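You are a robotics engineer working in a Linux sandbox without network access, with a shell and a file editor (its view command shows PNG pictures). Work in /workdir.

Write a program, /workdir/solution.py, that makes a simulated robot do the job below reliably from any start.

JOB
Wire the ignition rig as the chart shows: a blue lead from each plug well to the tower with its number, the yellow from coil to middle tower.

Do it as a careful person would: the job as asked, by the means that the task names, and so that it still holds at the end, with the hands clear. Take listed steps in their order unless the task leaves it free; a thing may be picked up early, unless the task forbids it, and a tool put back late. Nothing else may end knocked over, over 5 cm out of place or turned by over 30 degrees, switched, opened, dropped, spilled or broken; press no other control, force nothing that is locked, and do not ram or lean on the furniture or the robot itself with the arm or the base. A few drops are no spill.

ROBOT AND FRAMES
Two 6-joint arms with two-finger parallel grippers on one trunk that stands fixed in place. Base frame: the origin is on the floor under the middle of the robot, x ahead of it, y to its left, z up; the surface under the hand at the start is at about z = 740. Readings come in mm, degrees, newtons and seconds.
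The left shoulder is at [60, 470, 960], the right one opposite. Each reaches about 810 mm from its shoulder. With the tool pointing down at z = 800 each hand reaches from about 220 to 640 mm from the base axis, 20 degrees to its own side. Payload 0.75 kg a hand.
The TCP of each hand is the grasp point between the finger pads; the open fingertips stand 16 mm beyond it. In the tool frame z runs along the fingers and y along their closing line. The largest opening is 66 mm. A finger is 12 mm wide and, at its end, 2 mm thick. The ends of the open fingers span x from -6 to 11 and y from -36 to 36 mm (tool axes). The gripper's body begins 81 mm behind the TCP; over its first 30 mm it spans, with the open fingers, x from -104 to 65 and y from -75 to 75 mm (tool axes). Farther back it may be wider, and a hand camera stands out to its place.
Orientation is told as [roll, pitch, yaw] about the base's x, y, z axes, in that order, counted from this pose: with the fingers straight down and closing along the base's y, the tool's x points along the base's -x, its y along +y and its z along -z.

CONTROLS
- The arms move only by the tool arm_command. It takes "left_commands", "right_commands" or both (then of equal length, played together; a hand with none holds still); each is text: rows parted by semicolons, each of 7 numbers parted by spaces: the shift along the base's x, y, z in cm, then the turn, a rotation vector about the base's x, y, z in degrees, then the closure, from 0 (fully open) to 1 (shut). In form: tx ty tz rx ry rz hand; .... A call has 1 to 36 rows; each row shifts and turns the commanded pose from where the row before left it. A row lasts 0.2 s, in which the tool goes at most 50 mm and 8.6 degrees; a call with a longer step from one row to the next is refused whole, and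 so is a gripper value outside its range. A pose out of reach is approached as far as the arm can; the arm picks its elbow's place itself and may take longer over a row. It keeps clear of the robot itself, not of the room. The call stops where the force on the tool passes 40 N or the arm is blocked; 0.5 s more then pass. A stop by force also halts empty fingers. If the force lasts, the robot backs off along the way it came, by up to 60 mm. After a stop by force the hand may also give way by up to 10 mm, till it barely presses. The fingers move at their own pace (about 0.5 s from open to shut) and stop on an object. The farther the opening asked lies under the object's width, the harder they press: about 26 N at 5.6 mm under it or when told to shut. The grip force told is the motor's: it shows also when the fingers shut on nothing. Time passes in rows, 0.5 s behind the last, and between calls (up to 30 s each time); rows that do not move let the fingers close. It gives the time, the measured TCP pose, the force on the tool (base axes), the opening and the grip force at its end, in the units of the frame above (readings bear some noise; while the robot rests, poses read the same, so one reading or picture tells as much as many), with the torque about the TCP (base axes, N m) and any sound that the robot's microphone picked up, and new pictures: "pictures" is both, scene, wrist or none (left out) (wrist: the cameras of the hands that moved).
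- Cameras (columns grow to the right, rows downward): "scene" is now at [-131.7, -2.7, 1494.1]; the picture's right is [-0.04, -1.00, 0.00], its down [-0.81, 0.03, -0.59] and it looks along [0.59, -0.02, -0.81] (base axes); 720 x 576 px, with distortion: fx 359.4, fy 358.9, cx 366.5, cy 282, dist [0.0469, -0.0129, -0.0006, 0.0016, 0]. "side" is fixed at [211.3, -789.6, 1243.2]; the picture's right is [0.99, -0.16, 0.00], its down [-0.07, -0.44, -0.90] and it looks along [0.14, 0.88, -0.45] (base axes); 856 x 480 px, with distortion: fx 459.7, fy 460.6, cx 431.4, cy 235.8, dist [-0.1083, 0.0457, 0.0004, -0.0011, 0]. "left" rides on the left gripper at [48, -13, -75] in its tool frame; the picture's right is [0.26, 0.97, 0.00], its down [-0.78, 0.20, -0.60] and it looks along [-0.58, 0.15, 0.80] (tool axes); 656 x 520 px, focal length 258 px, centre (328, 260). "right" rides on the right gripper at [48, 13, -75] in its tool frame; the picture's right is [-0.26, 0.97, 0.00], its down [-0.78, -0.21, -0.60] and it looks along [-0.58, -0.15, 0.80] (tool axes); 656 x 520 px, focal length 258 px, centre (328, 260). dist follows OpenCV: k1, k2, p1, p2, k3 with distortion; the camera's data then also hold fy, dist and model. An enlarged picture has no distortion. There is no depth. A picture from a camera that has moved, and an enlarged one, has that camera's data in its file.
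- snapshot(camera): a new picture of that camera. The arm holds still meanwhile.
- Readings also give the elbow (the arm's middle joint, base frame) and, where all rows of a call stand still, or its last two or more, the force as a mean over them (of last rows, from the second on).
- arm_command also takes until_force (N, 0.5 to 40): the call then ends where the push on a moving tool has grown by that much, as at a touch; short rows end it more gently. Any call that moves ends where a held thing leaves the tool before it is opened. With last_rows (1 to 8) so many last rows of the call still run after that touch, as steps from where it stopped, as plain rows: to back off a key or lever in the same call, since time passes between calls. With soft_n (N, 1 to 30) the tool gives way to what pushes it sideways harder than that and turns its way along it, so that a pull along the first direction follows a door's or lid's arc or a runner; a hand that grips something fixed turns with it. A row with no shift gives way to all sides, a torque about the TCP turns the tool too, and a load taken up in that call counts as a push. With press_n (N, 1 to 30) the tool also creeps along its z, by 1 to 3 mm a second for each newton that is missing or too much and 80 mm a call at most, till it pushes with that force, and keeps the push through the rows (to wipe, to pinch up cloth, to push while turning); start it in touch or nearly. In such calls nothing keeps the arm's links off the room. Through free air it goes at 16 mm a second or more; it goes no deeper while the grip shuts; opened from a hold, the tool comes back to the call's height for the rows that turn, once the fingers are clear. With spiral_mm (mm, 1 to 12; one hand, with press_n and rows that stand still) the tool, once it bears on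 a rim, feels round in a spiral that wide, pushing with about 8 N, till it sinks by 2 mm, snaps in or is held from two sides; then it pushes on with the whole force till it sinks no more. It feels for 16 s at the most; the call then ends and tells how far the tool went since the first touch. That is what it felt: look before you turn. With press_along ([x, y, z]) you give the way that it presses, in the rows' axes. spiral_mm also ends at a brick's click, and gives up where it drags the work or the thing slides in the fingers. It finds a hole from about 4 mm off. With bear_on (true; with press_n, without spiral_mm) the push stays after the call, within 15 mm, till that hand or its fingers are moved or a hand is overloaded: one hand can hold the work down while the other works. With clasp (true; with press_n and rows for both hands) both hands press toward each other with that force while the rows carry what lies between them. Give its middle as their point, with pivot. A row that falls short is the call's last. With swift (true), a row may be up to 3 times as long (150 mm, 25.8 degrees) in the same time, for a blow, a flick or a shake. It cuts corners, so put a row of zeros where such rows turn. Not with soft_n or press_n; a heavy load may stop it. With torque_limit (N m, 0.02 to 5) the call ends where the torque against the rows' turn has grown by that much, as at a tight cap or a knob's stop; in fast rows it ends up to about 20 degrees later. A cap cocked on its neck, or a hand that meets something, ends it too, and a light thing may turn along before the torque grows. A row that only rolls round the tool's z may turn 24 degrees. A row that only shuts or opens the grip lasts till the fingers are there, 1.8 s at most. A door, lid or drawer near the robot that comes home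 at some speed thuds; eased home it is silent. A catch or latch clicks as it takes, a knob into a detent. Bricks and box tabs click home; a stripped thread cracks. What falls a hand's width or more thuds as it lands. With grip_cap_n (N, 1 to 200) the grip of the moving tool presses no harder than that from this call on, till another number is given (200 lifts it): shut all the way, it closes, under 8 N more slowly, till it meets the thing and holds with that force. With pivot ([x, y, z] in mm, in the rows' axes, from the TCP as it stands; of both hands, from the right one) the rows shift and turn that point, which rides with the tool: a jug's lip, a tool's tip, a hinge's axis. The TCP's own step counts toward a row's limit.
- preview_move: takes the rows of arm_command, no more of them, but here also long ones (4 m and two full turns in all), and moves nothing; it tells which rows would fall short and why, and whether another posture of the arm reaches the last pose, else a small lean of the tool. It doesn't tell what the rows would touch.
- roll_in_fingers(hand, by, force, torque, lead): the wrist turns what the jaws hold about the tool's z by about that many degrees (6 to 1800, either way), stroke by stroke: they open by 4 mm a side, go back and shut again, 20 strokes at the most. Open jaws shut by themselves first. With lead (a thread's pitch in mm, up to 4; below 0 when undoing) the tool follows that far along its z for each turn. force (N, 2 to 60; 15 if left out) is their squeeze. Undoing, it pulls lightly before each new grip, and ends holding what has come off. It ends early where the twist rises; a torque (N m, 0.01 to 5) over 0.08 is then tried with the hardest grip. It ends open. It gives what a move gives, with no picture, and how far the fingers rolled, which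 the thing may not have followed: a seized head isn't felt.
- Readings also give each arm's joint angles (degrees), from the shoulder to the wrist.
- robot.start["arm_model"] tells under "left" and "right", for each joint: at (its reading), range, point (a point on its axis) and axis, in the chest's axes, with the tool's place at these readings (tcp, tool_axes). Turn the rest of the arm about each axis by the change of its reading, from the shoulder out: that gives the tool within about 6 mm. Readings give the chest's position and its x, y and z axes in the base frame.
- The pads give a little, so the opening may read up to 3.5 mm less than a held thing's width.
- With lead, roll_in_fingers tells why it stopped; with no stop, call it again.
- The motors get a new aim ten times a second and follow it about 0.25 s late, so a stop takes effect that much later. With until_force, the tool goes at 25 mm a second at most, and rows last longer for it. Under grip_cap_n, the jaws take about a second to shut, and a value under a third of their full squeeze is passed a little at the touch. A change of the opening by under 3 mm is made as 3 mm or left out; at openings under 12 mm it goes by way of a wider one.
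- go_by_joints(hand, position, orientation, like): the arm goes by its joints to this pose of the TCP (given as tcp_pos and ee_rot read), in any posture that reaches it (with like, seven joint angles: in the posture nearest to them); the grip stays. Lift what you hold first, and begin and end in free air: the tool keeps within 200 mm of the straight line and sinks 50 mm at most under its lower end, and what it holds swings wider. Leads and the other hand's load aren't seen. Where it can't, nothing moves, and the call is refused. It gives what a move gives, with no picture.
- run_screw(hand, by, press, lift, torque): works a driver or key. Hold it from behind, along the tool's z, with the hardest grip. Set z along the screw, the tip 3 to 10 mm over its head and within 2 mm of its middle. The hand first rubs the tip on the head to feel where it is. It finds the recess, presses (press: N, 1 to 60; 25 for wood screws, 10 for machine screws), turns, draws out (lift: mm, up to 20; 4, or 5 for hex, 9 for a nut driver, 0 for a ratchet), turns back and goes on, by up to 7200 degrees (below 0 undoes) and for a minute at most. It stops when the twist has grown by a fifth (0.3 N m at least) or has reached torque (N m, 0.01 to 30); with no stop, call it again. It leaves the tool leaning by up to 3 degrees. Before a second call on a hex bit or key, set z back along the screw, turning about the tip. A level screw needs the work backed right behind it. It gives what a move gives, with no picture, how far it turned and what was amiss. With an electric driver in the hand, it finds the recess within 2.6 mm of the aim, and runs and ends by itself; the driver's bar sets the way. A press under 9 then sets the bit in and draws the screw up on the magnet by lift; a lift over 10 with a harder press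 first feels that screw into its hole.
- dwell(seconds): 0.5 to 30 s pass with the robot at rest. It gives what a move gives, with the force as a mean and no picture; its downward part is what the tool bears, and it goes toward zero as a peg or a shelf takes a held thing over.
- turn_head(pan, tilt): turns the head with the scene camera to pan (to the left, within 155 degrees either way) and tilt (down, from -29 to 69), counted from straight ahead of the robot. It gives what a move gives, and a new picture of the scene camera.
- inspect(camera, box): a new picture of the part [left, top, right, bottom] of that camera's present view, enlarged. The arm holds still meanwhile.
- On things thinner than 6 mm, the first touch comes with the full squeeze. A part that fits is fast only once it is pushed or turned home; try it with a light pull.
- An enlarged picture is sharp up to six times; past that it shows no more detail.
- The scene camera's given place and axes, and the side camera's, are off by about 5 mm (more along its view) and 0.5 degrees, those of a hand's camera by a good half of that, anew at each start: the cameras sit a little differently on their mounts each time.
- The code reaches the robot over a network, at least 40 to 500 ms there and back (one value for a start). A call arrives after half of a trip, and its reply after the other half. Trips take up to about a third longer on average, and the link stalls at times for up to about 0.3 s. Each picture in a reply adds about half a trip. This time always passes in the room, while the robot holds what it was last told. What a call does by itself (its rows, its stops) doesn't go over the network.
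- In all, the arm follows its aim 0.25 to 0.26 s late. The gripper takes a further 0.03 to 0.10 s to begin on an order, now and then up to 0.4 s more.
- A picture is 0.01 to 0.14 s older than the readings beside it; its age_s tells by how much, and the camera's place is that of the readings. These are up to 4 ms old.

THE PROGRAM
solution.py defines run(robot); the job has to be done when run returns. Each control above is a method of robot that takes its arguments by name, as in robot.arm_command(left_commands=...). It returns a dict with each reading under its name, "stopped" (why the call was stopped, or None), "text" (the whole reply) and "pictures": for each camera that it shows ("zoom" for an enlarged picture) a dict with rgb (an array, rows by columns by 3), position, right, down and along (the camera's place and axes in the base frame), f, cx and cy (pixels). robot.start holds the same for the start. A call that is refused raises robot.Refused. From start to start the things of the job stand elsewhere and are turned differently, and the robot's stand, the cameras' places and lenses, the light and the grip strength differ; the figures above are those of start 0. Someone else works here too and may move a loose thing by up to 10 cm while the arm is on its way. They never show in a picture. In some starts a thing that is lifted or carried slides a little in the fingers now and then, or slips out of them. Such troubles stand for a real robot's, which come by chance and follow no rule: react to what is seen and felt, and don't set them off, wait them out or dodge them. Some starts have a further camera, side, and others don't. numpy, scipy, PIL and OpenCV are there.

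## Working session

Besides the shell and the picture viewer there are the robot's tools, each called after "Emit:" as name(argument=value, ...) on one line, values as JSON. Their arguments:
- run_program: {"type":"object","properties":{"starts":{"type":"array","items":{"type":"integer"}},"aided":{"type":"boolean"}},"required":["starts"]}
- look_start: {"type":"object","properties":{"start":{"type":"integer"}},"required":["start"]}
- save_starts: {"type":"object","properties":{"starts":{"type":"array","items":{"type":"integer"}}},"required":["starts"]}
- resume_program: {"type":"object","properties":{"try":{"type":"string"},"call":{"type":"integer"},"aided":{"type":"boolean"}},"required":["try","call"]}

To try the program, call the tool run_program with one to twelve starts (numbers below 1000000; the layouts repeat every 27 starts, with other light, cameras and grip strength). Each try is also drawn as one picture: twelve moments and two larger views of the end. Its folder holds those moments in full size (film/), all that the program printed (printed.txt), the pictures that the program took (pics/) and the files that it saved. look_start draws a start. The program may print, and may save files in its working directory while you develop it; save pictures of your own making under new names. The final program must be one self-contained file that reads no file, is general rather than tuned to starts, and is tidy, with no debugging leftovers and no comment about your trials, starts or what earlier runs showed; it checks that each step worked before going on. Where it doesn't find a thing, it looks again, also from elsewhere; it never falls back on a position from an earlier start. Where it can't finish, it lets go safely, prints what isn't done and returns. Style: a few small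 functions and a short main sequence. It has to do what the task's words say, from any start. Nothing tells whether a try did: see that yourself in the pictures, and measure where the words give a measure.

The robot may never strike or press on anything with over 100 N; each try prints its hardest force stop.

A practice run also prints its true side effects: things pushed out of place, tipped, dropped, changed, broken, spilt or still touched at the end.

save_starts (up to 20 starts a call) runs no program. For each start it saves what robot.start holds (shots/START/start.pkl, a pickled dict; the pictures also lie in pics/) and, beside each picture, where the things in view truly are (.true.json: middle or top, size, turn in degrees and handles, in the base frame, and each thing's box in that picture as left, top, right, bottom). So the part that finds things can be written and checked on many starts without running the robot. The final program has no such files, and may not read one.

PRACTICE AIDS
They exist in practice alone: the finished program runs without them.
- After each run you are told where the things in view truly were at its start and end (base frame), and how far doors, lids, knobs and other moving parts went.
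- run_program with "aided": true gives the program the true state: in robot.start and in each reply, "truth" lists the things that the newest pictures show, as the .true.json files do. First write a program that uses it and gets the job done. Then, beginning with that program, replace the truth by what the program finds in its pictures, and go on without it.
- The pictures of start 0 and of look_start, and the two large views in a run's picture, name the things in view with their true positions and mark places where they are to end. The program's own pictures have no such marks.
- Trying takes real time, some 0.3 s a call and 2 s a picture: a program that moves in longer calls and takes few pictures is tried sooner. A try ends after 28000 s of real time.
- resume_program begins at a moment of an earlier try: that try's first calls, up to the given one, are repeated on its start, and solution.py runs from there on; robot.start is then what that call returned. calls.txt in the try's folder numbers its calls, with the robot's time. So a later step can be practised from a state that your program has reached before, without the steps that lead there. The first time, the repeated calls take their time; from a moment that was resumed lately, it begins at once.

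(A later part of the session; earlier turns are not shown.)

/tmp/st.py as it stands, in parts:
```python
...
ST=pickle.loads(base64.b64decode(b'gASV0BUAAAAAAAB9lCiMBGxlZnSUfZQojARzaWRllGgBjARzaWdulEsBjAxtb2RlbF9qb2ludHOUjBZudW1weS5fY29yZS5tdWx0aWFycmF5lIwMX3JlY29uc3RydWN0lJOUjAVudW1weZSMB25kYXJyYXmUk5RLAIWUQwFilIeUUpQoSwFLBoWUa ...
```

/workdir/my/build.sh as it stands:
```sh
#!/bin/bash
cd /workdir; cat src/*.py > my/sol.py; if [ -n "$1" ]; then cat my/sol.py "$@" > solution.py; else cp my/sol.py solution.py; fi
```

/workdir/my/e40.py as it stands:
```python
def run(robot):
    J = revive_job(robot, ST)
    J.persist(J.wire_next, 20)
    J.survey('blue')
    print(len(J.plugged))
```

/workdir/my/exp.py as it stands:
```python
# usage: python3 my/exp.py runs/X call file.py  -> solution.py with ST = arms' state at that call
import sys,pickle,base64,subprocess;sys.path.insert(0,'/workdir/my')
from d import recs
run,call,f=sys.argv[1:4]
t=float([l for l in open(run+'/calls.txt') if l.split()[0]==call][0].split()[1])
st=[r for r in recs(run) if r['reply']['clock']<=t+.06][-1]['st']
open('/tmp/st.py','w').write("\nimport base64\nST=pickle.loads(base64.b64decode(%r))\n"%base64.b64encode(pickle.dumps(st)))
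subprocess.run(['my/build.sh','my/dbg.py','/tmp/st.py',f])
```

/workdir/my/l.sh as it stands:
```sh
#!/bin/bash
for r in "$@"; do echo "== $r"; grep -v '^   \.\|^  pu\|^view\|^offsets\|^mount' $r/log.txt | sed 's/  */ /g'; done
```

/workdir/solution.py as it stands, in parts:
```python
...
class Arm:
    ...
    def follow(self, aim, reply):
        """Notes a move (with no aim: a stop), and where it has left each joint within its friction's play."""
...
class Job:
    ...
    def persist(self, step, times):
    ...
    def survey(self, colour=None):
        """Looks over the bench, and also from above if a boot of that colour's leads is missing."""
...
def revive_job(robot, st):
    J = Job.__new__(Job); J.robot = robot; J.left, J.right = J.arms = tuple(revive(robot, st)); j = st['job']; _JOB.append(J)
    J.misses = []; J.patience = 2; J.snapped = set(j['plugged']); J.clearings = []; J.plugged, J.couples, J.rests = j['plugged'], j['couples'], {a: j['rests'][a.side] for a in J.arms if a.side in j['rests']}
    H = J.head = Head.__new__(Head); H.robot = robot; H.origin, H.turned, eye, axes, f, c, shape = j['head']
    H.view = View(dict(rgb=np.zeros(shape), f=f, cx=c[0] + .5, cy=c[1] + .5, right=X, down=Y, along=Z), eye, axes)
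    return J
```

```bash
cd /workdir && cat src/10_head.py src/30_arm.py
```

```text
"""Wires the ignition rig: four blue leads from the plug wells to their towers, the yellow one from the coil.

All places are in the rig's frame (mm): the origin is on the bench under the mouth of the middle tower,
x points into the rig, y to the left and z up. The cameras and the arms are calibrated against the rig.
"""
import contextlib
import copy
import itertools

import cv2
import numpy as np
from scipy.optimize import least_squares, linear_sum_assignment
from scipy.spatial.transform import Rotation

X, Y, Z = np.eye(3)
RANDOM = np.random.default_rng(0)

# The mouths of the sockets, numbered as on the chart.
SOCKETS = {name: np.array([0.0, y, z]) for name, (y, z) in {
    "well 1": (345, 64), "well 2": (275, 64), "well 3": (205, 64), "well 4": (135, 64),
    "tower 1": (26, 106), "tower 2": (26, 54), "tower 3": (-26, 106), "tower 4": (-26, 54),
    "tower middle": (0, 80), "coil": (-120, 64)}.items()}

# The sockets of each lead. The lower towers come first, as the chart asks.
ORDER = [("tower 2", "well 2"), ("tower 4", "well 4"), ("tower middle", "coil"),
         ("tower 1", "well 1"), ("tower 3", "well 3")]

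# Round parts as (place along the axis, radius), from a socket's mouth or a boot's shoulder.
SHAPES = {name: np.array(profile, float) for name, profile in {
    "well": [(0, 7.5), (0, 17), (5, 17)],
    "tower": [(0, 4.75), (0, 5.4), (0, 8.2), (1.2, 9.3), (18.5, 9.3)],
    "coil": [(0, 4.75), (0, 5.4), (0, 7.6), (1.5, 9.2), (22, 9.3)],
    "cap": [(18.5, 57.3), (60, 57.5)],
    "can": [(22, 25.2), (32, 25.2), (33, 27.5), (115.5, 27.5)],
    "black": [(-44, 4.3), (-36, 5), (-32, 9.5), (-1, 9.5), (0, 6.75), (23, 6.75), (26, 4.75)],
    "gray": [(-44, 4.3), (-36, 5), (-32, 8.5), (-1, 8.5), (0, 4), (12, 4), (15, 2)]}.items()}

# The trim strips of the rig's head and two edges of its plate; edges of an open finger in the tool's frame.
RIG_EDGES = [((4.2, 103, 111), (4.2, 377, 111)), ((4.2, 103, 39.7), (4.2, 377, 39.7)),
             ((0.5, -190, 3), (0.5, 400, 3)), ((0, -190, 7), (120, -190, 7))]
FINGER_EDGES = np.array([((12.2, 52, -10), (8.9, 33.8, 16)), ((7.8, 33, 16), (-1, 33, 16)),
                         ((-1, 33, 16), (-9.8, 33, -35))])


# ---------------------------------------------------------------- geometry

def unit(v):
    return v / (np.linalg.norm(v, axis=-1, keepdims=True) + 1e-12)


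def turn(degrees):
    """The rotation matrix of a rotation vector."""
    return Rotation.from_rotvec(degrees, degrees=True).as_matrix()


def turn_of(matrix):
    return Rotation.from_matrix(matrix).as_rotvec(degrees=True)


def heading(yaw, pitch=0.0):
    yaw, pitch = np.broadcast_arrays(np.radians(yaw), np.radians(pitch))
    return np.stack([np.cos(yaw) * np.cos(pitch), np.sin(yaw) * np.cos(pitch), np.sin(pitch)], -1)


def yaw_of(v):
    return np.degrees(np.arctan2(v[..., 1], v[..., 0]))


def grid(*ranges):
    return np.array(list(itertools.product(*ranges)), float)


def inside(points, solid):
    """Which points lie in a round solid (profile, origin, axis)."""
    profile, origin, axis = solid
    along = (points - origin) @ axis
    radius = np.linalg.norm(points - origin - along[..., None] * axis, axis=-1)
    return radius < np.interp(along, *profile.T, left=0, right=0) - 0.15


def hidden(points, eye, solids):
    rays = points[:, None] + unit(eye - points)[:, None] * np.geomspace(1, 80, 30)[:, None]
    return np.any([inside(rays, solid).any(1) for solid in solids], 0)


def outline(solids, eye, spacing=2.0, before=()):
    """Points and tangents of the rims and flanks of round solids, as far as the eye sees them."""
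    points, tangents = [], []
    for profile, origin, axis in solids:
        side = unit(np.cross(axis, eye - origin))
        front = np.cross(side, axis)
        for along, radius in profile:
            angle = np.linspace(0, 2 * np.pi, int(min(6.3 * radius, 130) / spacing), endpoint=False)[:, None]
            points.append(origin + along * axis + radius * (np.cos(angle) * front + np.sin(angle) * side))
            tangents.append(np.cos(angle) * side - np.sin(angle) * front)
        for (s0, r0), (s1, r1) in zip(profile, profile[1:]):
            slope = (r1 - r0) / max(s1 - s0, 1e-6)
            cos = (r0 + slope * ((eye - origin) @ axis - s0)) / ((eye - origin) @ front)
            for sign in (-1, 1) if abs(cos) < 1 else ():
                out = cos * front + sign * np.sqrt(1 - cos ** 2) * side
                along = np.arange(s0 + spacing / 2, s1, spacing)[:, None]
                points.append(origin + along * axis + (r0 + slope * (along - s0)) * out)
                tangents.append(np.tile(axis + slope * out, (len(along), 1)))
    points, tangents = np.vstack(points), np.vstack(tangents)
    seen = ~hidden(points, eye, (*solids, *before))
    return points[seen], tangents[seen]


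def socket_solid(name):
    return SHAPES[name.split()[0]], SOCKETS[name], X


def straight_edges(lines, spacing):
    runs = [np.linspace(a, b, int(np.linalg.norm(b - a) / spacing) + 2)[1:-1] for a, b in np.array(lines, float)]
    return np.vstack(runs), np.vstack([0 * run + unit(run[1] - run[0]) for run in runs])


def rig_outline(eye):
    solids = [socket_solid(name) for name in SOCKETS]
    solids += [(SHAPES["cap"], SOCKETS["tower middle"], X), (SHAPES["can"], SOCKETS["coil"], X)]
    return [np.vstack(part) for part in zip(outline(solids, eye, 4.0), straight_edges(RIG_EDGES, 12))]


def search(score, start, spread, blurs, count=400):
    """Climbs score(candidates, blur) with a shrinking cloud of candidates, from coarse to fine."""
    start, spread = np.array(start, float), np.array(spread, float)
    cloud = RANDOM.normal(size=(6 * count, len(start)))
    for blur in blurs:
        values = score(start + cloud * spread, blur) - 0.002 * (cloud ** 2).sum(1)
        elite = cloud[np.argsort(-values)[:count // 8]]
        a, b, c = elite[RANDOM.integers(len(elite), size=(3, count))]
        cloud = np.vstack([elite, a + (b - c) * RANDOM.uniform(0.1, 0.8, (count, 1))])
    best = start + elite[0] * spread
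    return best, score(best[None], blurs[-1])[0]


# ---------------------------------------------------------------- arms

JOINTS = [0, 1, 3, 4, 5, 6]
DOWN = np.diag([-1.0, 1.0, -1.0])
OPEN = 66.0
STIFFNESS = np.array([2.6, 4.5, 4.3, 1.02, 2.6, 0.2])  # N m a degree
WIGGLE = np.array([0 * X] + [4 * turn(angle * X) @ Y for angle in range(0, 360, 60)] + [0 * X])  # N


class Failed(Exception):
    """A step has not worked."""


def attitude(yaw, tilt, lean=0.0):
    """Tool axes: the fingers point down, tilted toward the heading yaw; the hand leans to the heading's right."""
    return turn(yaw * Z) @ turn(lean * X) @ turn(-tilt * Y) @ DOWN


class Arm:
    """One arm with its camera. A pose is (TCP, tool axes); pose is the true one, as far as it is calibrated."""

    def __init__(self, robot, side):
        self.robot, self.side, self.sign = robot, side, 1 if side == "left" else -1
        model, chest = robot.start["arm_model"][side], np.array(robot.start["chest axes"])
        self.model_joints = np.array(model["at"])[JOINTS]
        self.pivots = np.array(model["point"])[JOINTS] @ chest + robot.start["chest position"]
        self.hinges = unit(np.array(model["axis"])[JOINTS] @ chest)
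        self.tool = model["tcp"] @ chest + robot.start["chest position"], turn(turn_of((model["tool_axes"] @ chest).T))
        self.origin, self.turned, self.offsets = np.zeros(3), np.eye(3), np.zeros(6)
        self.play, self.slack = np.array([0.12, 1.0, 0.36, 0.08, 0.12, 0.08]), np.zeros(6)
        self.read(robot.start)
        self.aim, self.lag, self.opening, self.held = self.joints, np.zeros(6), OPEN, None
        self.camera = View(robot.start["pictures"][side]).within(self.pose)

    def read(self, reply):
        told = Rotation.from_euler("xyz", reply[self.side + "_ee_rot"], degrees=True).as_matrix() @ DOWN
        seed = np.array(reply[self.side + "_joint angles"])[JOINTS]
        self.joints = (seed + self.inverse(np.array(reply[self.side + "_tcp_pos"]), told, seed)) / 2
        self.force = reply[self.side + "_force"] @ self.turned
        self.gap, self.heard = reply[self.side + "_finger_gap"], str(reply.get("heard"))

    def halted(self, reply):
        return reply["stopped"] or any(key.startswith(self.side + " hand out of reach") for key in reply)

    def follow(self, aim, reply):
        """Notes a move (with no aim: a stop), and where it has left each joint within its friction's play."""
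        before = self.joints
        self.read(reply)
        if aim is None:
            self.aim, self.slack = self.joints, np.zeros(6)
            return
        moved = self.joints - before
        slack = np.clip(self.slack + aim - self.aim - moved, -self.play, self.play)
        short = (np.abs(moved) > 0.6) & (np.abs(moved).max() < 8)
        driven = np.abs(moved) > max(0.15, np.abs(moved).max() / 20)
        driven &= (self.play < 0.5) | (slack * moved > 0) | short
        self.aim, self.slack = aim, np.where(driven, np.sign(moved) * self.play, slack)

    def aim_for(self, joints):
        step = joints - self.joints
        return self.aim + (step + np.sign(step) * self.play - self.slack) * (np.abs(step) > 0.04)

    def forward(self, joints):
        """The TCP, the tool's axes and the Jacobian (mm and degrees a degree) in the robot's frame."""
        axes, shift, pivots, hinges = np.eye(3), np.zeros(3), [], []
        steps = turn(self.hinges * (joints - self.model_joints)[:, None])
        for pivot, hinge, step in zip(self.pivots, self.hinges, steps):
            pivots.append(axes @ pivot + shift)
            hinges.append(axes @ hinge)
            axes, shift = axes @ step, shift + axes @ (pivot - step @ pivot)
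        tcp = axes @ self.tool[0] + shift
        return tcp, axes @ self.tool[1], np.hstack([np.radians(np.cross(hinges, tcp - np.array(pivots))), hinges]).T

    def inverse(self, tcp, axes, joints):
        for _ in range(40):
            now, now_axes, jacobian = self.forward(joints)
            miss = np.r_[tcp - now, turn_of(axes @ now_axes.T)]
            step = np.linalg.solve(jacobian.T @ jacobian + 1e-3 * np.eye(6), jacobian.T @ miss)
            joints = joints + step / max(1, np.abs(step[:5]).max() / 15)
            if np.abs(step).max() < 1e-3:
                break
        return joints

    def pose_at(self, joints):
        tcp, axes, _ = self.forward(joints + self.offsets)
        return (tcp - self.origin) @ self.turned, self.turned.T @ axes

    @property
    def pose(self):
        return self.pose_at(self.joints)

    def joints_for(self, pose):
        """The last joint follows the hand's heading without a full turn, which would wind up a cable."""
        tcp, axes = self.turned @ pose[0] + self.origin, self.turned @ pose[1]
        joints = self.inverse(tcp, axes, self.model_joints) - self.offsets
        about = np.r_[np.zeros(5), joints[0] + self.sign * yaw_of(np.cross(pose[1][:, 1], Z))]
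        return about + (joints - about + 180) % 360 - 180

    def reaches(self, pose):
        joints = self.joints_for(pose)
        arrives = np.linalg.norm(self.pose_at(joints)[0] - pose[0]) < 1
        return arrives and joints[1] < 66 and joints[2] > 38 and 12 < joints[4] < 122 and abs(joints[5]) < 171

    def count(self, start, end, step):
        """How many rows of at most that step (mm) the way between two sets of joints takes."""
        rough = [self.forward(joints) for joints in np.linspace(start, end, 9)]
        swing = 8 * max(np.linalg.norm(turn_of(b[1] @ a[1].T)) for a, b in itertools.pairwise(rough))
        return int(max(np.linalg.norm(rough[-1][0] - rough[0][0]) / step, swing / min(8, step / 3))) + 1

    def rows(self, start, end, count):
        shift = (self.forward(end)[0] - self.forward(start)[0]) / count / 10
        axes = [self.forward(joints)[1] for joints in np.linspace(start, end, count + 1)]
        return [" ".join(f"{v:.4f}" for v in (*shift, *turn_of(b @ a.T), 1 - self.opening / OPEN))
                for a, b in itertools.pairwise(axes)]

    def place(self, picture):
        tcp, axes = self.pose
        return View(picture, tcp + axes @ self.camera.eye, axes @ self.camera.axes)

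    def look(self, points=None, most=4.0):
        """A picture of the hand's camera: the whole, or the part around the points."""
        if points is None:
            return self.place(self.robot.snapshot(camera=self.side)["pictures"][self.side])
        tcp, axes = self.pose
        box = self.camera.box((points - tcp) @ axes, most)
        return self.place(self.robot.inspect(camera=self.side, box=box)["pictures"]["zoom"])

    def shows(self, points):
        """Which points (in the tool's frame) the camera sees past or between the fingers."""
        eye, covered = self.camera.eye, np.zeros(len(points), bool)
        for x, end in ((11, 12), (9, 16), (-1, 16), (-9, -30)):
            crossing = eye + (points - eye) * ((x - eye[0]) / (points[:, :1] - eye[0]))
            covered |= (points[:, 0] < x) & (crossing[:, 2] < end) & (np.abs(crossing[:, 1]) > self.gap / 2 - 0.3)
        return ~covered

    def allows(self, pose):
        """Whether the robot would let the hand come as near to its own platform as the pose is."""
        rows = self.rows(self.aim, self.aim_for(self.joints_for(pose)), 4)
        preview = self.robot.preview_move(**{self.side + "_commands": ";".join(rows)})
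        return not any("fall short" in key for key in preview)

    def jacobian(self, point):
        jacobian = np.kron(np.eye(2), self.turned.T) @ self.forward(self.joints + self.offsets)[2]
        jacobian[:3] += np.radians(np.cross(jacobian[3:].T, self.pose[1] @ point)).T
        return jacobian

    def friction(self):
        """How far friction makes the joints lag while the held boot goes into the rig."""
        return self.play * np.sign(np.linalg.solve(self.jacobian(self.held.place), np.r_[X, 0, 0, 0]))

    def grip(self, opening):
        self.opening = opening
        return drive({self: self.aim})

    def holds(self):
        if self.held and not (self.opening == 0 and 3 < self.gap < 2 * self.held.radius + 1):
            self.held = None
        return self.held is not None

    def holding(self, place, yaw, lean=0.0):
        """The pose that puts the held boot at the place, level and with that heading."""
        axes = attitude(yaw, self.held.tilt(), lean)
        axes = turn(np.degrees(np.cross(axes @ self.held.axis, heading(yaw)))) @ axes
        return place - axes @ self.held.place, axes

    def glide(self, pose, way, point):
        """Brings a point of the tool to where the pose puts it, in steps along one way, which keeps the joints'
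        friction steady. False if something stops it short."""
        behind, barred, lags = 0.0, False, [self.aim - self.joints]
        for _ in range(10):
            tcp, axes = self.pose
            miss = pose[0] + pose[1] @ point - tcp - axes @ point
            left = miss @ way
            if left < 0.8 or barred:
                break
            ahead = left if left < 4.4 else min(left / 2, 20)
            shift = ahead * way + np.clip(0.8 * (miss - left * way), -0.7 * ahead, 0.7 * ahead)
            step = np.linalg.solve(self.jacobian(point), np.r_[shift, turn_of(pose[1] @ axes.T) * (left > 12)])
            if not drive({self: self.aim_for(self.joints + step / max(1, np.abs(step).max() / 20))}):
                return False
            behind += (ahead - (self.pose[0] - tcp + (self.pose[1] - axes) @ point) @ way) * (left < 9)
            barred = behind > 2.5 or self.force @ way < -14
            lags.append(self.aim - self.joints)
        self.lag = np.median(lags[:3], 0) if barred else np.mean(lags[-3:], 0)
        if barred:
            drive({self: self.joints + self.lag})
        return not barred

    def press(self, pose, lag, force):
        """Aims beyond the pose by as much as the joints give under that force along x, and wiggles the held boot."""
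        give = np.degrees(self.jacobian(self.held.place)[:3]) / 1000 / STIFFNESS
        return drive({self: self.joints_for(pose) + lag + (force * X + WIGGLE) @ give}, 20)


def drive(aims, step=30.0):
    """Moves the arms together to their aimed joints, or through several such. False after a stop."""
    legs = {arm: list(itertools.pairwise(np.vstack([arm.aim, aim]))) for arm, aim in aims.items()}
    counts = np.max([[arm.count(*leg, step) for leg in legs[arm]] for arm in aims], 0)
    rows = {arm: [row for leg, count in zip(legs[arm], counts) for row in arm.rows(*leg, count)] for arm in aims}
    for first in range(0, counts.sum(), 36):
        commands = {arm.side + "_commands": ";".join(rows[arm][first:first + 36]) for arm in aims}
        reply = next(iter(aims)).robot.arm_command(**commands)
        if any(arm.halted(reply) for arm in aims):
            break
    whole = not any(arm.halted(reply) for arm in aims)
    for arm in aims:
        arm.follow(legs[arm][-1][1] if whole else None, reply)
    trace(aims, reply)  # DEBUG
    return whole


def move(poses, step=30.0):
    for arm in poses:
        arm.aim = arm.joints + arm.slack
    return drive({arm: arm.aim_for(arm.joints_for(pose)) for arm, pose in poses.items()}, step)


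def travel(poses, step=30.0):
    """A move through free air, which has to arrive with all that the hands hold."""
    loaded = [arm for arm in poses if arm.held]
    if not move(poses, step):
        raise Failed("a hand was stopped on its way")
    if not all(map(Arm.holds, loaded)):
        raise Failed("a boot has slipped out of the fingers")


def park(*arms):
    """Takes the hands up and aside, out of the scene camera's view of the leads."""
    move({arm: ((np.array([330, 420 * arm.sign, 1000]) - arm.origin) @ arm.turned, DOWN) for arm in arms}, 45)


def measure_play(arm):
    """Finds how far the shoulder lags either way."""
    lags = []
    for swing in (-3.6, 3.6):
        drive({arm: arm.aim + swing * np.eye(6)[1]})
        lags.append(arm.aim[1] - arm.joints[1])
    arm.play[1] = arm.slack[1] = 0.48 * (lags[1] - lags[0])


def place_camera(arm):
    """Finds the camera's place on the hand from the outline of the open fingertips."""
    points, tangents = straight_edges(np.vstack([FINGER_EDGES, FINGER_EDGES * [1, -1, 1]]), 1.5)
    tcp, axes = arm.pose
    view = arm.look(tcp + (points * [1, 1.2, 1]) @ axes.T).within(arm.pose)
    view.rgb = np.maximum(view.rgb, 0.3 * float(np.percentile(view.rgb, 80)))  # hides the edges within the fingers

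    def score(shifts, blur):
        return view.match(points - shifts[:, None], tangents, blur).mean(1)

    fits = [search(score, np.zeros(3), [2.5] * 3, np.geomspace(coarse, 1, 14), 200) for coarse in (6, 5, 4, 3, 2)]
    shift, quality = max(fits, key=lambda fit: fit[1])
    log('mount', shift, quality, 'play', arm.play[1])  # DEBUG
    if quality < 0.15:
        raise Failed("a hand's camera doesn't see its fingers")
    arm.camera.eye = arm.camera.eye + shift


def rig_rays(arm, joints, view, doubt):
    """The joints, the rig's points that a view from them shows, and the camera's rays to these."""
    tcp, axes = arm.pose_at(joints)
    view.eye, view.axes = tcp + axes @ arm.camera.eye, axes @ arm.camera.axes
    e, A = view.eye, view.axes  # DEBUG
    if doubt:
        register(view, [5] * 3, [doubt] * 3, 6)
    quality = register(view, [3] * 3, [1] * 3, 1.5)
    log('view %.2f' % quality, view.eye - e, turn_of(view.axes @ A.T))  # DEBUG
    if quality < 0.05:
        raise Failed("a hand's camera doesn't see the rig")
    points, tangents = rig_outline(view.eye)
    points = points[view.match(points[None], tangents, 1)[0] > 0.25]
    return joints, points, unit((points - view.eye) @ view.axes)


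def calibrate(arm, head):
    """Finds the offsets of the arm's joints from its camera's views of the rig."""
    arm.origin, arm.turned, arm.offsets, arm.opening = head.origin, head.turned, np.zeros(6), OPEN
    middle = 250 if arm.sign > 0 else -20
    travel({arm: (np.array([-170, middle, 230]), attitude(0, -5))}, 45)
    measure_play(arm)
    place_camera(arm)
    views, sights = [], []
    for x, y, z, yaw, tilt in [(-110, 0, 170, 0, 20), (-130, -50, 110, 25, 25), (-130, 40, 120, -30, 25),
                               (-70, -50, 75, 0, 20), (-70, 60, 75, 0, 20)]:
        move({arm: (np.array([x, middle + arm.sign * y, z]), attitude(arm.sign * yaw, tilt))})
        views.append((arm.joints, arm.look()))
        sights.append(rig_rays(arm, *views[-1], 1.5 if sights else 3))
        dump('cal', views[-1][1], q=arm.joints)  # DEBUG
        fit_offsets(arm, head, sights)
    if fit_offsets(arm, head, [rig_rays(arm, *view, 0) for view in views]) > 50:
        raise Failed("a hand's camera doesn't agree with the rig")


def fit_offsets(arm, head, sights):
    """Sets the arm's offsets so that its camera's rays meet the rig's points; gives the cost that is left."""
    def misses(values):
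        arm.offsets, arm.origin, arm.turned = values[:6], head.origin + values[6:9], turn(values[9:12]) @ head.turned
        out = [values / ([0.5, 1, 1, 2.5, 2.5, 2.5, 6, 6, 6, 0.1, 0.1, 0.5] + [0.3] * 3 + [0.7] * len(sights))]
        for (joints, points, rays), play in zip(sights, values[15:]):
            tcp, axes = arm.pose_at(joints + play * np.eye(6)[5])
            seen = unit(((points - tcp) @ axes - arm.camera.eye) @ arm.camera.axes @ turn(values[12:15]))
            out.append((seen - rays).ravel() * 1200 / np.sqrt(len(points) + 50))
        return np.concatenate(out)

    best = least_squares(misses, np.zeros(15 + len(sights)))
    misses(best.x)
    log('offsets', best.x, 'cost %.1f' % best.cost)  # DEBUG
    return best.cost
```

```bash
cd /workdir && cat > my/e44.py <<'E'
def run(robot):
    J = revive_job(robot, ST)
    for A in J.arms: A.follow(None, robot.start); A.held = None; A.opening = 27
    J.plugged = {"tower 2", "well 2", "tower 4", "well 4"}; J.snapped = set(J.plugged); J.rests = {}
    J.persist(J.wire_next, 20)
    J.survey('blue')
    print(len(J.plugged))
E
python3 my/exp.py runs/060_start8118 250 my/e44.py && tail -8 solution.py | cut -c1-150
```

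```text
ST=pickle.loads(base64.b64decode(b'gASV0BUAAAAAAAB9lCiMBGxlZnSUfZQojARzaWRllGgBjARzaWdulEsBjAxtb2RlbF9qb2ludHOUjBZudW1weS5fY29yZS5tdWx0aWFycmF5lIwMX3J
def run(robot):
    J = revive_job(robot, ST)
    for A in J.arms: A.follow(None, robot.start); A.held = None; A.opening = 27
    J.plugged = {"tower 2", "well 2", "tower 4", "well 4"}; J.snapped = set(J.plugged); J.rests = {}
    J.persist(J.wire_next, 20)
    J.survey('blue')
    print(len(J.plugged))
```

Emit:
resume_program(try="059_start8118", call=257)

```text
start 8118: the program ran to its end; ended at 825 s after 363 calls; force stops 0; side effects: none; picture: runs/066_start8118/film.png
truly, at the start (base frame, mm): ignition lead middle [248.0, 34.0, 745.0]; plug boot middle [245.0, 289.0, 749.0], turned -176.0 degrees; tower boot middle [251.0, -216.0, 748.0], turned 0.0 degrees; ignition lead middle [281.0, -49.0, 745.0]; plug boot middle [284.0, 206.0, 749.0], turned -177.0 degrees; tower boot middle [278.0, -299.0, 748.0], turned -1.0 degrees; ignition lead middle [332.0, 31.0, 745.0]; plug boot middle [323.0, 286.0, 749.0], turned -174.0 degrees; tower boot middle [341.0, -218.0, 748.0], turned 1.0 degrees; ignition lead middle [438.0, -35.0, 745.0]; plug boot middle [464.0, 219.0, 749.0], turned 176.0 degrees; tower boot middle [413.0, -283.0, 748.0], turned -5.0 degrees; coil lead middle [430.0, -18.0, 748.0]; tower boot middle [419.0, 151.0, 748.0], turned 3.0 degrees; tower boot middle [445.0, -187.0, 749.0], turned -159.0 degrees; flange nut middle [385.0, 380.0, 746.0], turned -90.0 degrees
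truly, at the end (base frame, mm): ignition lead middle [358.0, -35.0, 808.0]; plug boot middle [486.0, 80.0, 802.0], turned -90.0 degrees; tower boot middle [480.0, -151.0, 844.0], turned -93.0 degrees; ignition lead middle [378.0, 59.0, 802.0]; plug boot middle [486.0, 220.0, 802.0], turned -87.0 degrees; tower boot middle [480.0, -98.0, 844.0], turned -107.0 degrees; ignition lead middle [352.0, -69.0, 773.0]; plug boot middle [486.0, 10.0, 802.0], turned 41.0 degrees; tower boot middle [480.0, -151.0, 792.0], turned -101.0 degrees; ignition lead middle [362.0, 28.0, 776.0]; plug boot middle [486.0, 150.0, 802.0], turned 90.0 degrees; tower boot middle [480.0, -99.0, 792.0], turned 93.0 degrees; coil lead middle [389.0, -185.0, 805.0]; tower boot middle [480.0, -245.0, 802.0], turned 90.0 degrees; tower boot middle [480.0, -125.0, 818.0], turned 90.0 degrees; flange nut middle [385.0, 430.0, 746.0], turned -90.0 degrees
10
```

```bash
cd /workdir && my/l.sh runs/066_start8118 | cut -c1-220
```

```text
== runs/066_start8118
check 4
survey 1 2 bb(-246,403)89 bb(-210,320)88 yg(-235,162)98 bg(-236,-87)-89 yg(-224,-169)-88
take 2 right gray [-232.5 -167.6 14.4] off [-8.2 2. 5.9] yaw -95 pitch -4 q 0.38 [0.01, -0.32, -0.95]
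way in 28
short [0.6 0.8 0.5]
laden False True [ 44.3 18.8 135.1 -19.5 40.7 150.2]
held [ 4.4 -0.7 9.3] 10.10
sight 3 tower middle held [ 6.8 -0.5 12.2] tilt 15 dtip [ 1.5 -0.4 0.2] 0.38 socket [0.2 0.5 0.2] 0.27 gap 15.40
sight 4 tower middle held [ 6.8 -0.5 12.1] tilt 15 dtip [ 0. -0. -0.] 0.37 socket [0.5 0.2 0.4] 0.24 gap 15.40
SNAP 20 [15.8 0.2 -0.4] [16.2 0.1 -1.3]
check 5
survey 5 2 bb(-248,403)89 bb(-210,310)88 bg(-206,-180)-86 bg(-241,-86)-88
take 6 right gray [-136.1 -259.8 -0.3] off [ 4.8 -2.3 0.4] yaw -90 pitch -12 q 0.33 [-0.02, -0.09, -1.0]
short [ 0.5 -0.2 -0.4]
laden False True [ 14.3 23.2 129.4 -17.7 31.3 115. ]
held [ 2.4 -1.7 9.2] 9.90
sight 7 coil held [ 3.5 -0.6 7.9] tilt 23 dtip [ 1.9 -0.6 0.7] 0.37 socket [ 0.5 -0.1 0.8] 0.22 gap 15.40
sight 8 coil held [ 3.5 -0.6 7.8] tilt 23 dtip [ 0. -0. -0.] 0.35 socket [-0. 0.3 0.3] 0.24 gap 15.20
SNAP 14 [15.2 0.3 -0.3] [15.7 0.1 -0.7]
check 6
survey 9 2 bb(-248,403)90 bb(-210,310)87 bg(-206,-180)-87 bg(-241,-86)-88
doubts [[18.0, -1.6], [-2.1, 18.0]]
covered [False, False]
take 10 left black [-211.6 308.1 11. ] off [-1.3 -2.3 2.4] yaw 90 pitch 1 q 0.44 [0.01, 0.33, -0.94]
short [-0.2 0.3 0.4]
laden False True [ 52.8 29.2 114.7 -11. 53.3 153.5]
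held [ 3.2 -0.3 9.2] 11.40
take 11 right gray [-209.3 -180.2 10.8] off [-2.6 -0. 2.5] yaw -87 pitch 1 q 0.41 [0.01, -0.34, -0.94]
short [-0. 0. 0.2]
laden False True [ 42.2 22. 131.3 -26.8 43.9 146.5]
held [ 2.7 -1.5 10.9] 10.10
sight 12 tower 1 held [ 3.5 -0.6 10.2] tilt 21 dtip [ 1. -0.6 -0.3] 0.37 socket [0.3 0.4 0.4] 0.29 gap 15.60
SNAP 14 [14.5 0.6 -0.8] [15.8 0.7 -0.9]
sight 13 well 1 held [4.2 0.6 9.1] tilt 21 dtip [1.1 0.4 0.4] 0.38 socket [ 0.8 0.6 -1. ] 0.22 gap 17.50
SNAP 11 [24.9 -0.4 -1.1] [25. 0.1 -2. ]
check 8
survey 14 2 bb(-248,403)89 bg(-241,-86)-88
doubts [[-1.6]]
covered [False]
take 15 left black [-249.2 400.9 12. ] off [-0.9 -2.5 3.4] yaw 91 pitch 1 q 0.41 [-0.25, 0.2, -0.95]
short [ 0.2 -0.6 -0.5]
laden False True [ 38.6 18.6 134.9 -0.7 41.6 132.3]
held [ 2.4 0.2 11.1] 11.40
take 16 right gray [-241.8 -87. 10.7] off [-0.7 -0.2 2.2] yaw -89 pitch 1 q 0.38 [-0.16, -0.33, -0.93]
short [-0.2 -0.5 -0.4]
laden False True [ 57.5 32.4 112.3 -16.2 63.9 151.1]
held [ 3.2 0.2 12. ] 9.90
sight 17 tower 3 held [ 3.8 -0.7 12.1] tilt 29 dtip [ 0.8 -0.7 0.5] 0.36 socket [0.1 0.6 0.4] 0.34 gap 15.20
SNAP 14 [15.5 0.1 -0.7] [15.8 0.2 -0.8]
sight 18 well 3 held [ 2.8 0.6 11.1] tilt 13 dtip [0.5 0.5 0.4] 0.38 socket [ 0.7 0.5 -0.7] 0.20 gap 17.30
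SNAP 17 [25.2 0.8 -0.9] [26.2 0.5 -1. ]
check 10
survey 19 2 
```

View /workdir/runs/066_start8118/film.png

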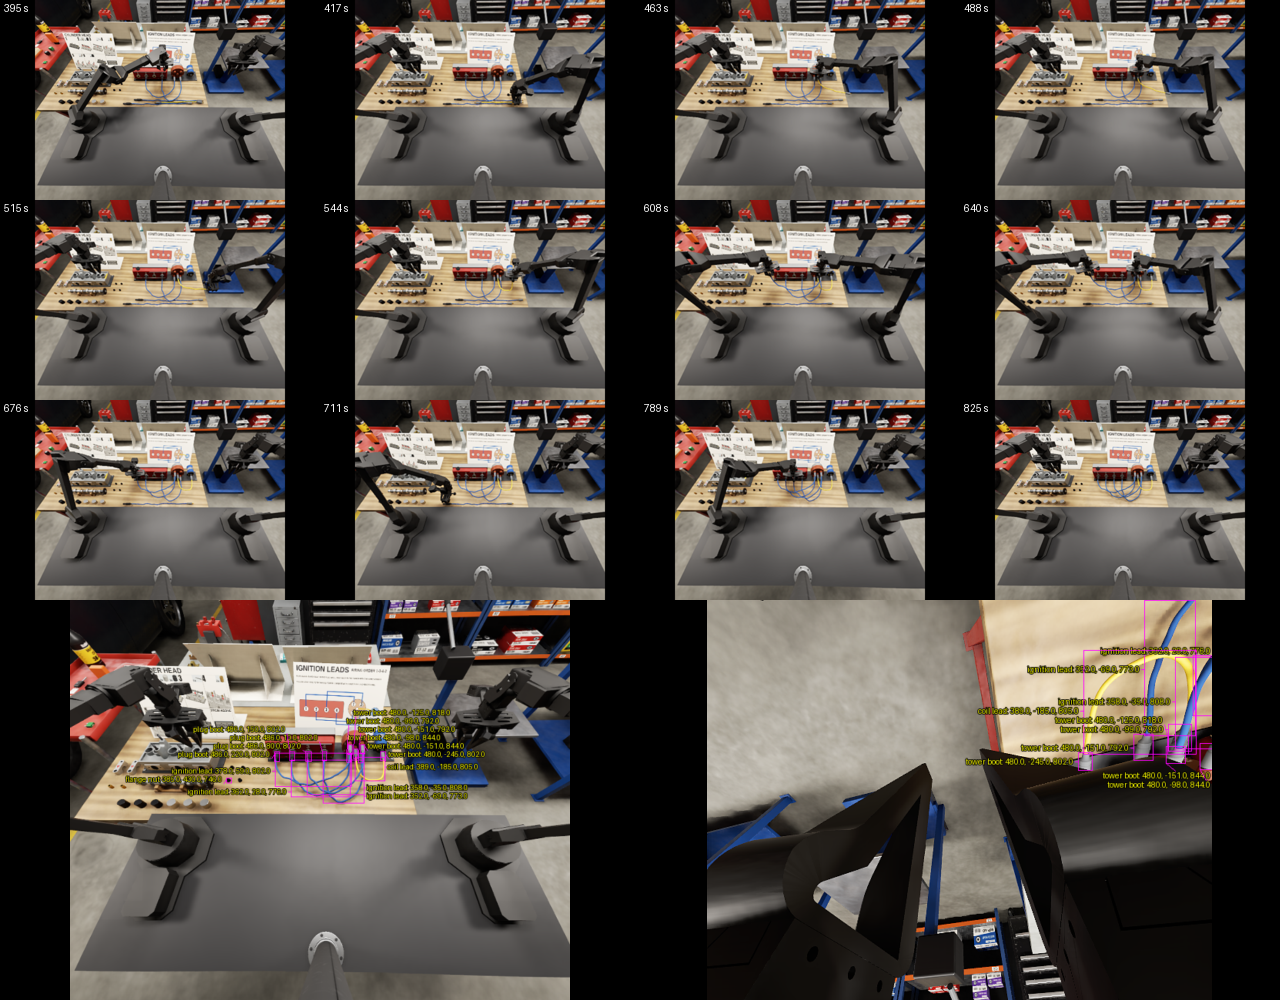

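```bash
cd /workdir && for p in "057_start2721 35" "047_start244 26" "058_start8108 26"; do set -- $p; echo "== $1"; grep -n -B14 "^take $2 " runs/$1/log.txt | sed 's/  */ /g' | cut -c1-170; done; cat runs/059_start8118/printed.txt | head -20; ls runs/059_start8118
```

```text
== 057_start2721
268- . 287.9 r [ -82.3 -151.4 174.4] lag [-0.2 -1.7 0.6 0.2 -0.1 -0.3] F [ 0.1 -0. -4.1] gap 26.40 
269- . 290.9 r [-162.4 -196.7 267.3] lag [ 0.8 -1.7 2.3 -1.2 -2.4 0.9] F [5.7 1.2 0.8] gap 26.40 
270-survey 31 2 bg(-133,-120)-66 yg(-83,-167)-89 bg(-194,-93)-89 bb(-253,442)89 bg(-158,-141)-91 yg(-90,162)95 bb(-142,335)55 bg(-243,-47)-91 bb(-203,397)89 bb(-164,349)8
271-doubts [[18.0, 12.9, 18.0, -1.9], [-1.8, 11.3, -1.5, 18.0], [7.9, -2.6, 11.3, 13.1], [1.2, 10.4, -1.7, 18.0]]
272-crossing 32 [-168.8 289.8 7. ] 196 52
273-covers 0.00 False
274-check 0
275-survey 33 2 bg(-133,-120)-66 yg(-82,-167)-90 bg(-194,-93)-89 bb(-252,442)90 bg(-158,-141)-91 yg(-90,163)95 bb(-142,335)54 bg(-243,-48)-90 bb(-203,397)89 bb(-164,349)8
276-doubts [[18.0, 12.8, 18.0, -1.9], [-2.0, 11.2, -2.0, 18.0], [8.1, -2.7, 11.4, 12.5], [1.3, 10.5, -2.1, 18.0]]
277-crossing 34 [-168.9 289.9 7. ] 196 52
278-covered [False, False, False, False]
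279- . 306.5 l [-143.8 341.1 162.9] lag [ 0. 0.4 -1.3 -0.5 0.3 0.6] F [-4. 3.5 -0.4] gap 29.70 
280- . 307.7 l [-141.4 340. 80. ] lag [-0.3 1.7 -0.2 0.2 -0.1 -0.2] F [ 1.3 -1.5 1.8] gap 29.70 
281- . 308.5 l [-140. 339.7 58.3] lag [-0.1 1.5 -0.1 0.1 0.3 -0.2] F [ 0.4 -1.6 0.7] gap 29.70 
282:take 35 left black [-147.3 334.4 12.6] off [-5. -0.8 4.1] yaw 55 pitch -5 q 0.44 [0.15, 0.21, -0.96]
== 047_start244
192- . 239.6 r [-210.6 -159.8 66.1] lag [ 0.3 -0.9 -0.4 0.2 0.6 0.3] F [-0.8 -0.5 -3.1] gap 26.90 
193- . 241.3 r [-210.4 -157.3 172.3] lag [-0.3 -1.8 -0.2 0.3 0.4 -0.8] F [-1. -0.1 -2.7] gap 26.90 
194- . 244.6 r [-218.1 -245.8 266. ] lag [ 0.2 -1.8 1.3 -0.7 -1.5 0.3] F [ 2.5 1.1 -1.6] gap 26.90 
195-survey 22 2 bb(-176,482)79 bg(-59,-160)-91 bg(-171,-167)-90 yg(-210,-172)-90 yg(-220,157)94 bb(-270,366)91 bg(-250,-123)-87 bg(-178,-5)-81 bb(-32,330)86 bb(-16,291)55
196-doubts [[18.0, 18.0, 18.0, -2.0], [18.0, 18.0, -1.8, 18.0], [-2.0, 8.5, 15.9, 18.0], [10.9, -2.3, 13.2, 18.0]]
197-crossing 23 [-38.7 260.9 7. ] 24 244
198-covers 0.00 False
199-check 0
200-survey 24 2 bb(-177,482)79 bg(-59,-160)-91 bg(-171,-167)-90 yg(-210,-172)-90 yg(-220,157)94 bb(-270,366)91 bg(-250,-123)-87 bg(-178,-5)-80 bb(-32,330)86 bb(-16,291)54
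201-doubts [[18.0, 18.0, 18.0, -2.1], [18.0, 18.0, -1.8, 18.0], [-1.9, 8.5, 15.8, 18.0], [10.3, -2.3, 13.4, 18.0]]
202-crossing 25 [-38.7 259.4 7. ] 24 244
203- . 262.2 l [-45.5 309.7 157.6] lag [ 0.5 0.1 -1.1 -0.7 -0.1 0.9] F [-2.8 3.5 0.6] gap 29.90 
204- . 263.7 l [-43.7 304.4 79.7] lag [ 0. 1.5 0.2 0.5 -0.3 -0.8] F [ 0.5 -1.1 1.4] gap 29.90 
205- . 264.8 l [-43.9 302.6 60.1] lag [-0.2 1.6 -0.6 0.3 0.2 -0.3] F [-1.9 1. 1.8] gap 29.90 
206:take 26 left black [-32.2 287.8 22. ] off [-15.4 -3.2 13.7] yaw 55 pitch 5 q 0.40 [0.61, 0.04, -0.8]
== 058_start8108
341- . 387.1 l [-18.9 135.2 73.1] lag [-2.1 0.4 -0.3 -1.5 -0.1 -0.1] F [-12.1 -0.8 -0.5] gap 17.50 {'heard': 'snap'}
342- push 11 [25.8 0.7 -1.2] [ 0.4 -1.1] [0. 0. 0.1] [-12.1 -0.8 -0.5]
343- . 389.5 l [-18.7 134.8 73.3] lag [-2.3 0.5 -0.3 -1.6 -0.4 -0.3] F [-20.8 8.4 4.6] gap 17.50 
344-SNAP 11 [25.8 0.7 -1.2] [25.9 0.3 -1.2]
345- . 390.4 l [-19. 134.8 73.7] lag [-0.2 -0.4 0.2 0. 0.1 -0.1] F [-7.5 8. -4.6] gap 17.50 
346- . 392.4 l [-19.2 134.6 73.8] lag [-0.2 -0.4 0.4 -0.1 0. -0.1] F [ 3. -4.1 -0.2] gap 27.40 
347- . 393.9 l [-27.6 134.1 113.4] lag [ 0.2 -1.8 0.8 0.2 0.3 -0.2] F [ 5.2 -6.1 -1.9] gap 27.40 
348- . 395.2 l [-26.6 131.6 177.1] lag [ 0. -2.1 1.6 0.1 -0.8 0.1] F [-0.7 0.6 -2.2] gap 27.40 
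349- . 398.0 l [-160.6 541.2 280.3] lag [ 0.3 -0.4 2.8 -1.2 -2. 0.4] F [ 4.4 -0.6 0.8] gap 27.40 
350-check 4
351-survey 25 2 bb(-241,350)86 bb(-200,305)89 yg(-211,-166)-89 bg(-261,-139)-92 bg(-190,-185)-88 yg(-211,163)87
352- . 406.6 r [-216.4 -173.9 177.1] lag [-0.2 0.8 0.5 0.6 -3. 0.4] F [-2.7 -2.9 0.3] gap 27.40 
353- . 408.1 r [-210.6 -164.7 82.3] lag [-0.3 1.4 0.7 0.1 -0.5 -0.4] F [0.6 0.1 1.6] gap 27.40 
354- . 409.1 r [-212. -166. 59.5] lag [-0.2 1.1 0.3 -0. 0.1 -0.2] F [0.9 1.2 1.9] gap 27.40 
355:take 26 right gray [-213.4 -165. 10.4] off [-1.8 1.1 1.9] yaw -90 pitch 1 q 0.40 [0.01, -0.33, -0.94]
Setback: no blue lead can be taken.
Setback: no blue lead can be taken.
Setback: no blue lead can be taken.
Setback: no blue lead can be taken.
Setback: no blue lead can be taken.
Setback: no blue lead can be taken.
Setback: no blue lead can be taken.
Setback: no blue lead can be taken.
Setback: no blue lead can be taken.
Setback: no blue lead can be taken.
Setback: no blue lead can be taken.
Setback: no blue lead can be taken.
Setback: no blue lead can be taken.
Setback: no blue lead can be taken.
Setback: no blue lead can be taken.
Setback: no blue lead can be taken.
Setback: no blue lead can be taken.
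Setback: no blue lead can be taken.
Setback: no blue lead can be taken.
Setback: no blue lead can be taken.
calls.txt
film
film.png
pics
printed.txt
solution.py
```

```bash
cd /workdir && grep ' 290.9 ' runs/057_start2721/calls.txt; grep ' 244.6 ' runs/047_start244/calls.txt; grep ' 398.0 ' runs/058_start8108/calls.txt; C=$(grep ' 290.9 ' runs/057_start2721/calls.txt | head -1 | cut -d' ' -f1); python3 my/exp.py runs/057_start2721 $C my/e40.py; echo $C
```

```text
206 290.9 s arm_command
207 290.9 s inspect
144 244.6 s arm_command
250 398.0 s arm_command
206
```

Emit:
resume_program(try="057_start2721", call=206)

```text
start 2721: the program ran to its end; ended at 1031 s after 624 calls; force stops 0; side effects: none; picture: runs/067_start2721/film.png
truly, at the start (base frame, mm): ignition lead middle [249.0, -27.0, 745.0]; plug boot middle [240.0, 228.0, 749.0], turned -174.0 degrees; tower boot middle [258.0, -277.0, 748.0], turned 1.0 degrees; ignition lead middle [294.0, -83.0, 745.0]; plug boot middle [290.0, 172.0, 749.0], turned -176.0 degrees; tower boot middle [297.0, -332.0, 748.0], turned 0.0 degrees; ignition lead middle [336.0, -120.0, 745.0]; plug boot middle [336.0, 135.0, 749.0], turned -176.0 degrees; tower boot middle [336.0, -370.0, 748.0], turned -1.0 degrees; ignition lead middle [437.0, -138.0, 748.0]; plug boot middle [484.0, 111.0, 749.0], turned 173.0 degrees; tower boot middle [421.0, -386.0, 748.0], turned 0.0 degrees; coil lead middle [430.0, -144.0, 750.0]; tower boot middle [452.0, 24.0, 748.0], turned 176.0 degrees; tower boot middle [399.0, -311.0, 749.0], turned -15.0 degrees; flange nut middle [385.0, 280.0, 746.0], turned -90.0 degrees
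truly, at the end (base frame, mm): ignition lead middle [358.0, -136.0, 807.0]; plug boot middle [486.0, -20.0, 802.0], turned -89.0 degrees; tower boot middle [480.0, -251.0, 844.0], turned -93.0 degrees; ignition lead middle [378.0, -41.0, 802.0]; plug boot middle [486.0, 120.0, 802.0], turned -87.0 degrees; tower boot middle [480.0, -199.0, 844.0], turned -109.0 degrees; ignition lead middle [352.0, -170.0, 776.0]; plug boot middle [486.0, -90.0, 802.0], turned -90.0 degrees; tower boot middle [480.0, -251.0, 792.0], turned 37.0 degrees; ignition lead middle [362.0, -73.0, 775.0]; plug boot middle [486.0, 50.0, 802.0], turned 79.0 degrees; tower boot middle [480.0, -199.0, 792.0], turned 98.0 degrees; coil lead middle [390.0, -285.0, 803.0]; tower boot middle [480.0, -345.0, 802.0], turned 92.0 degrees; tower boot middle [480.0, -225.0, 818.0], turned -97.0 degrees; camshaft middle [351.0, 529.0, 774.0], turned -90.0 degrees
Setback: the fingers have missed a boot.
Setback: a boot sits badly in the fingers.
10
```

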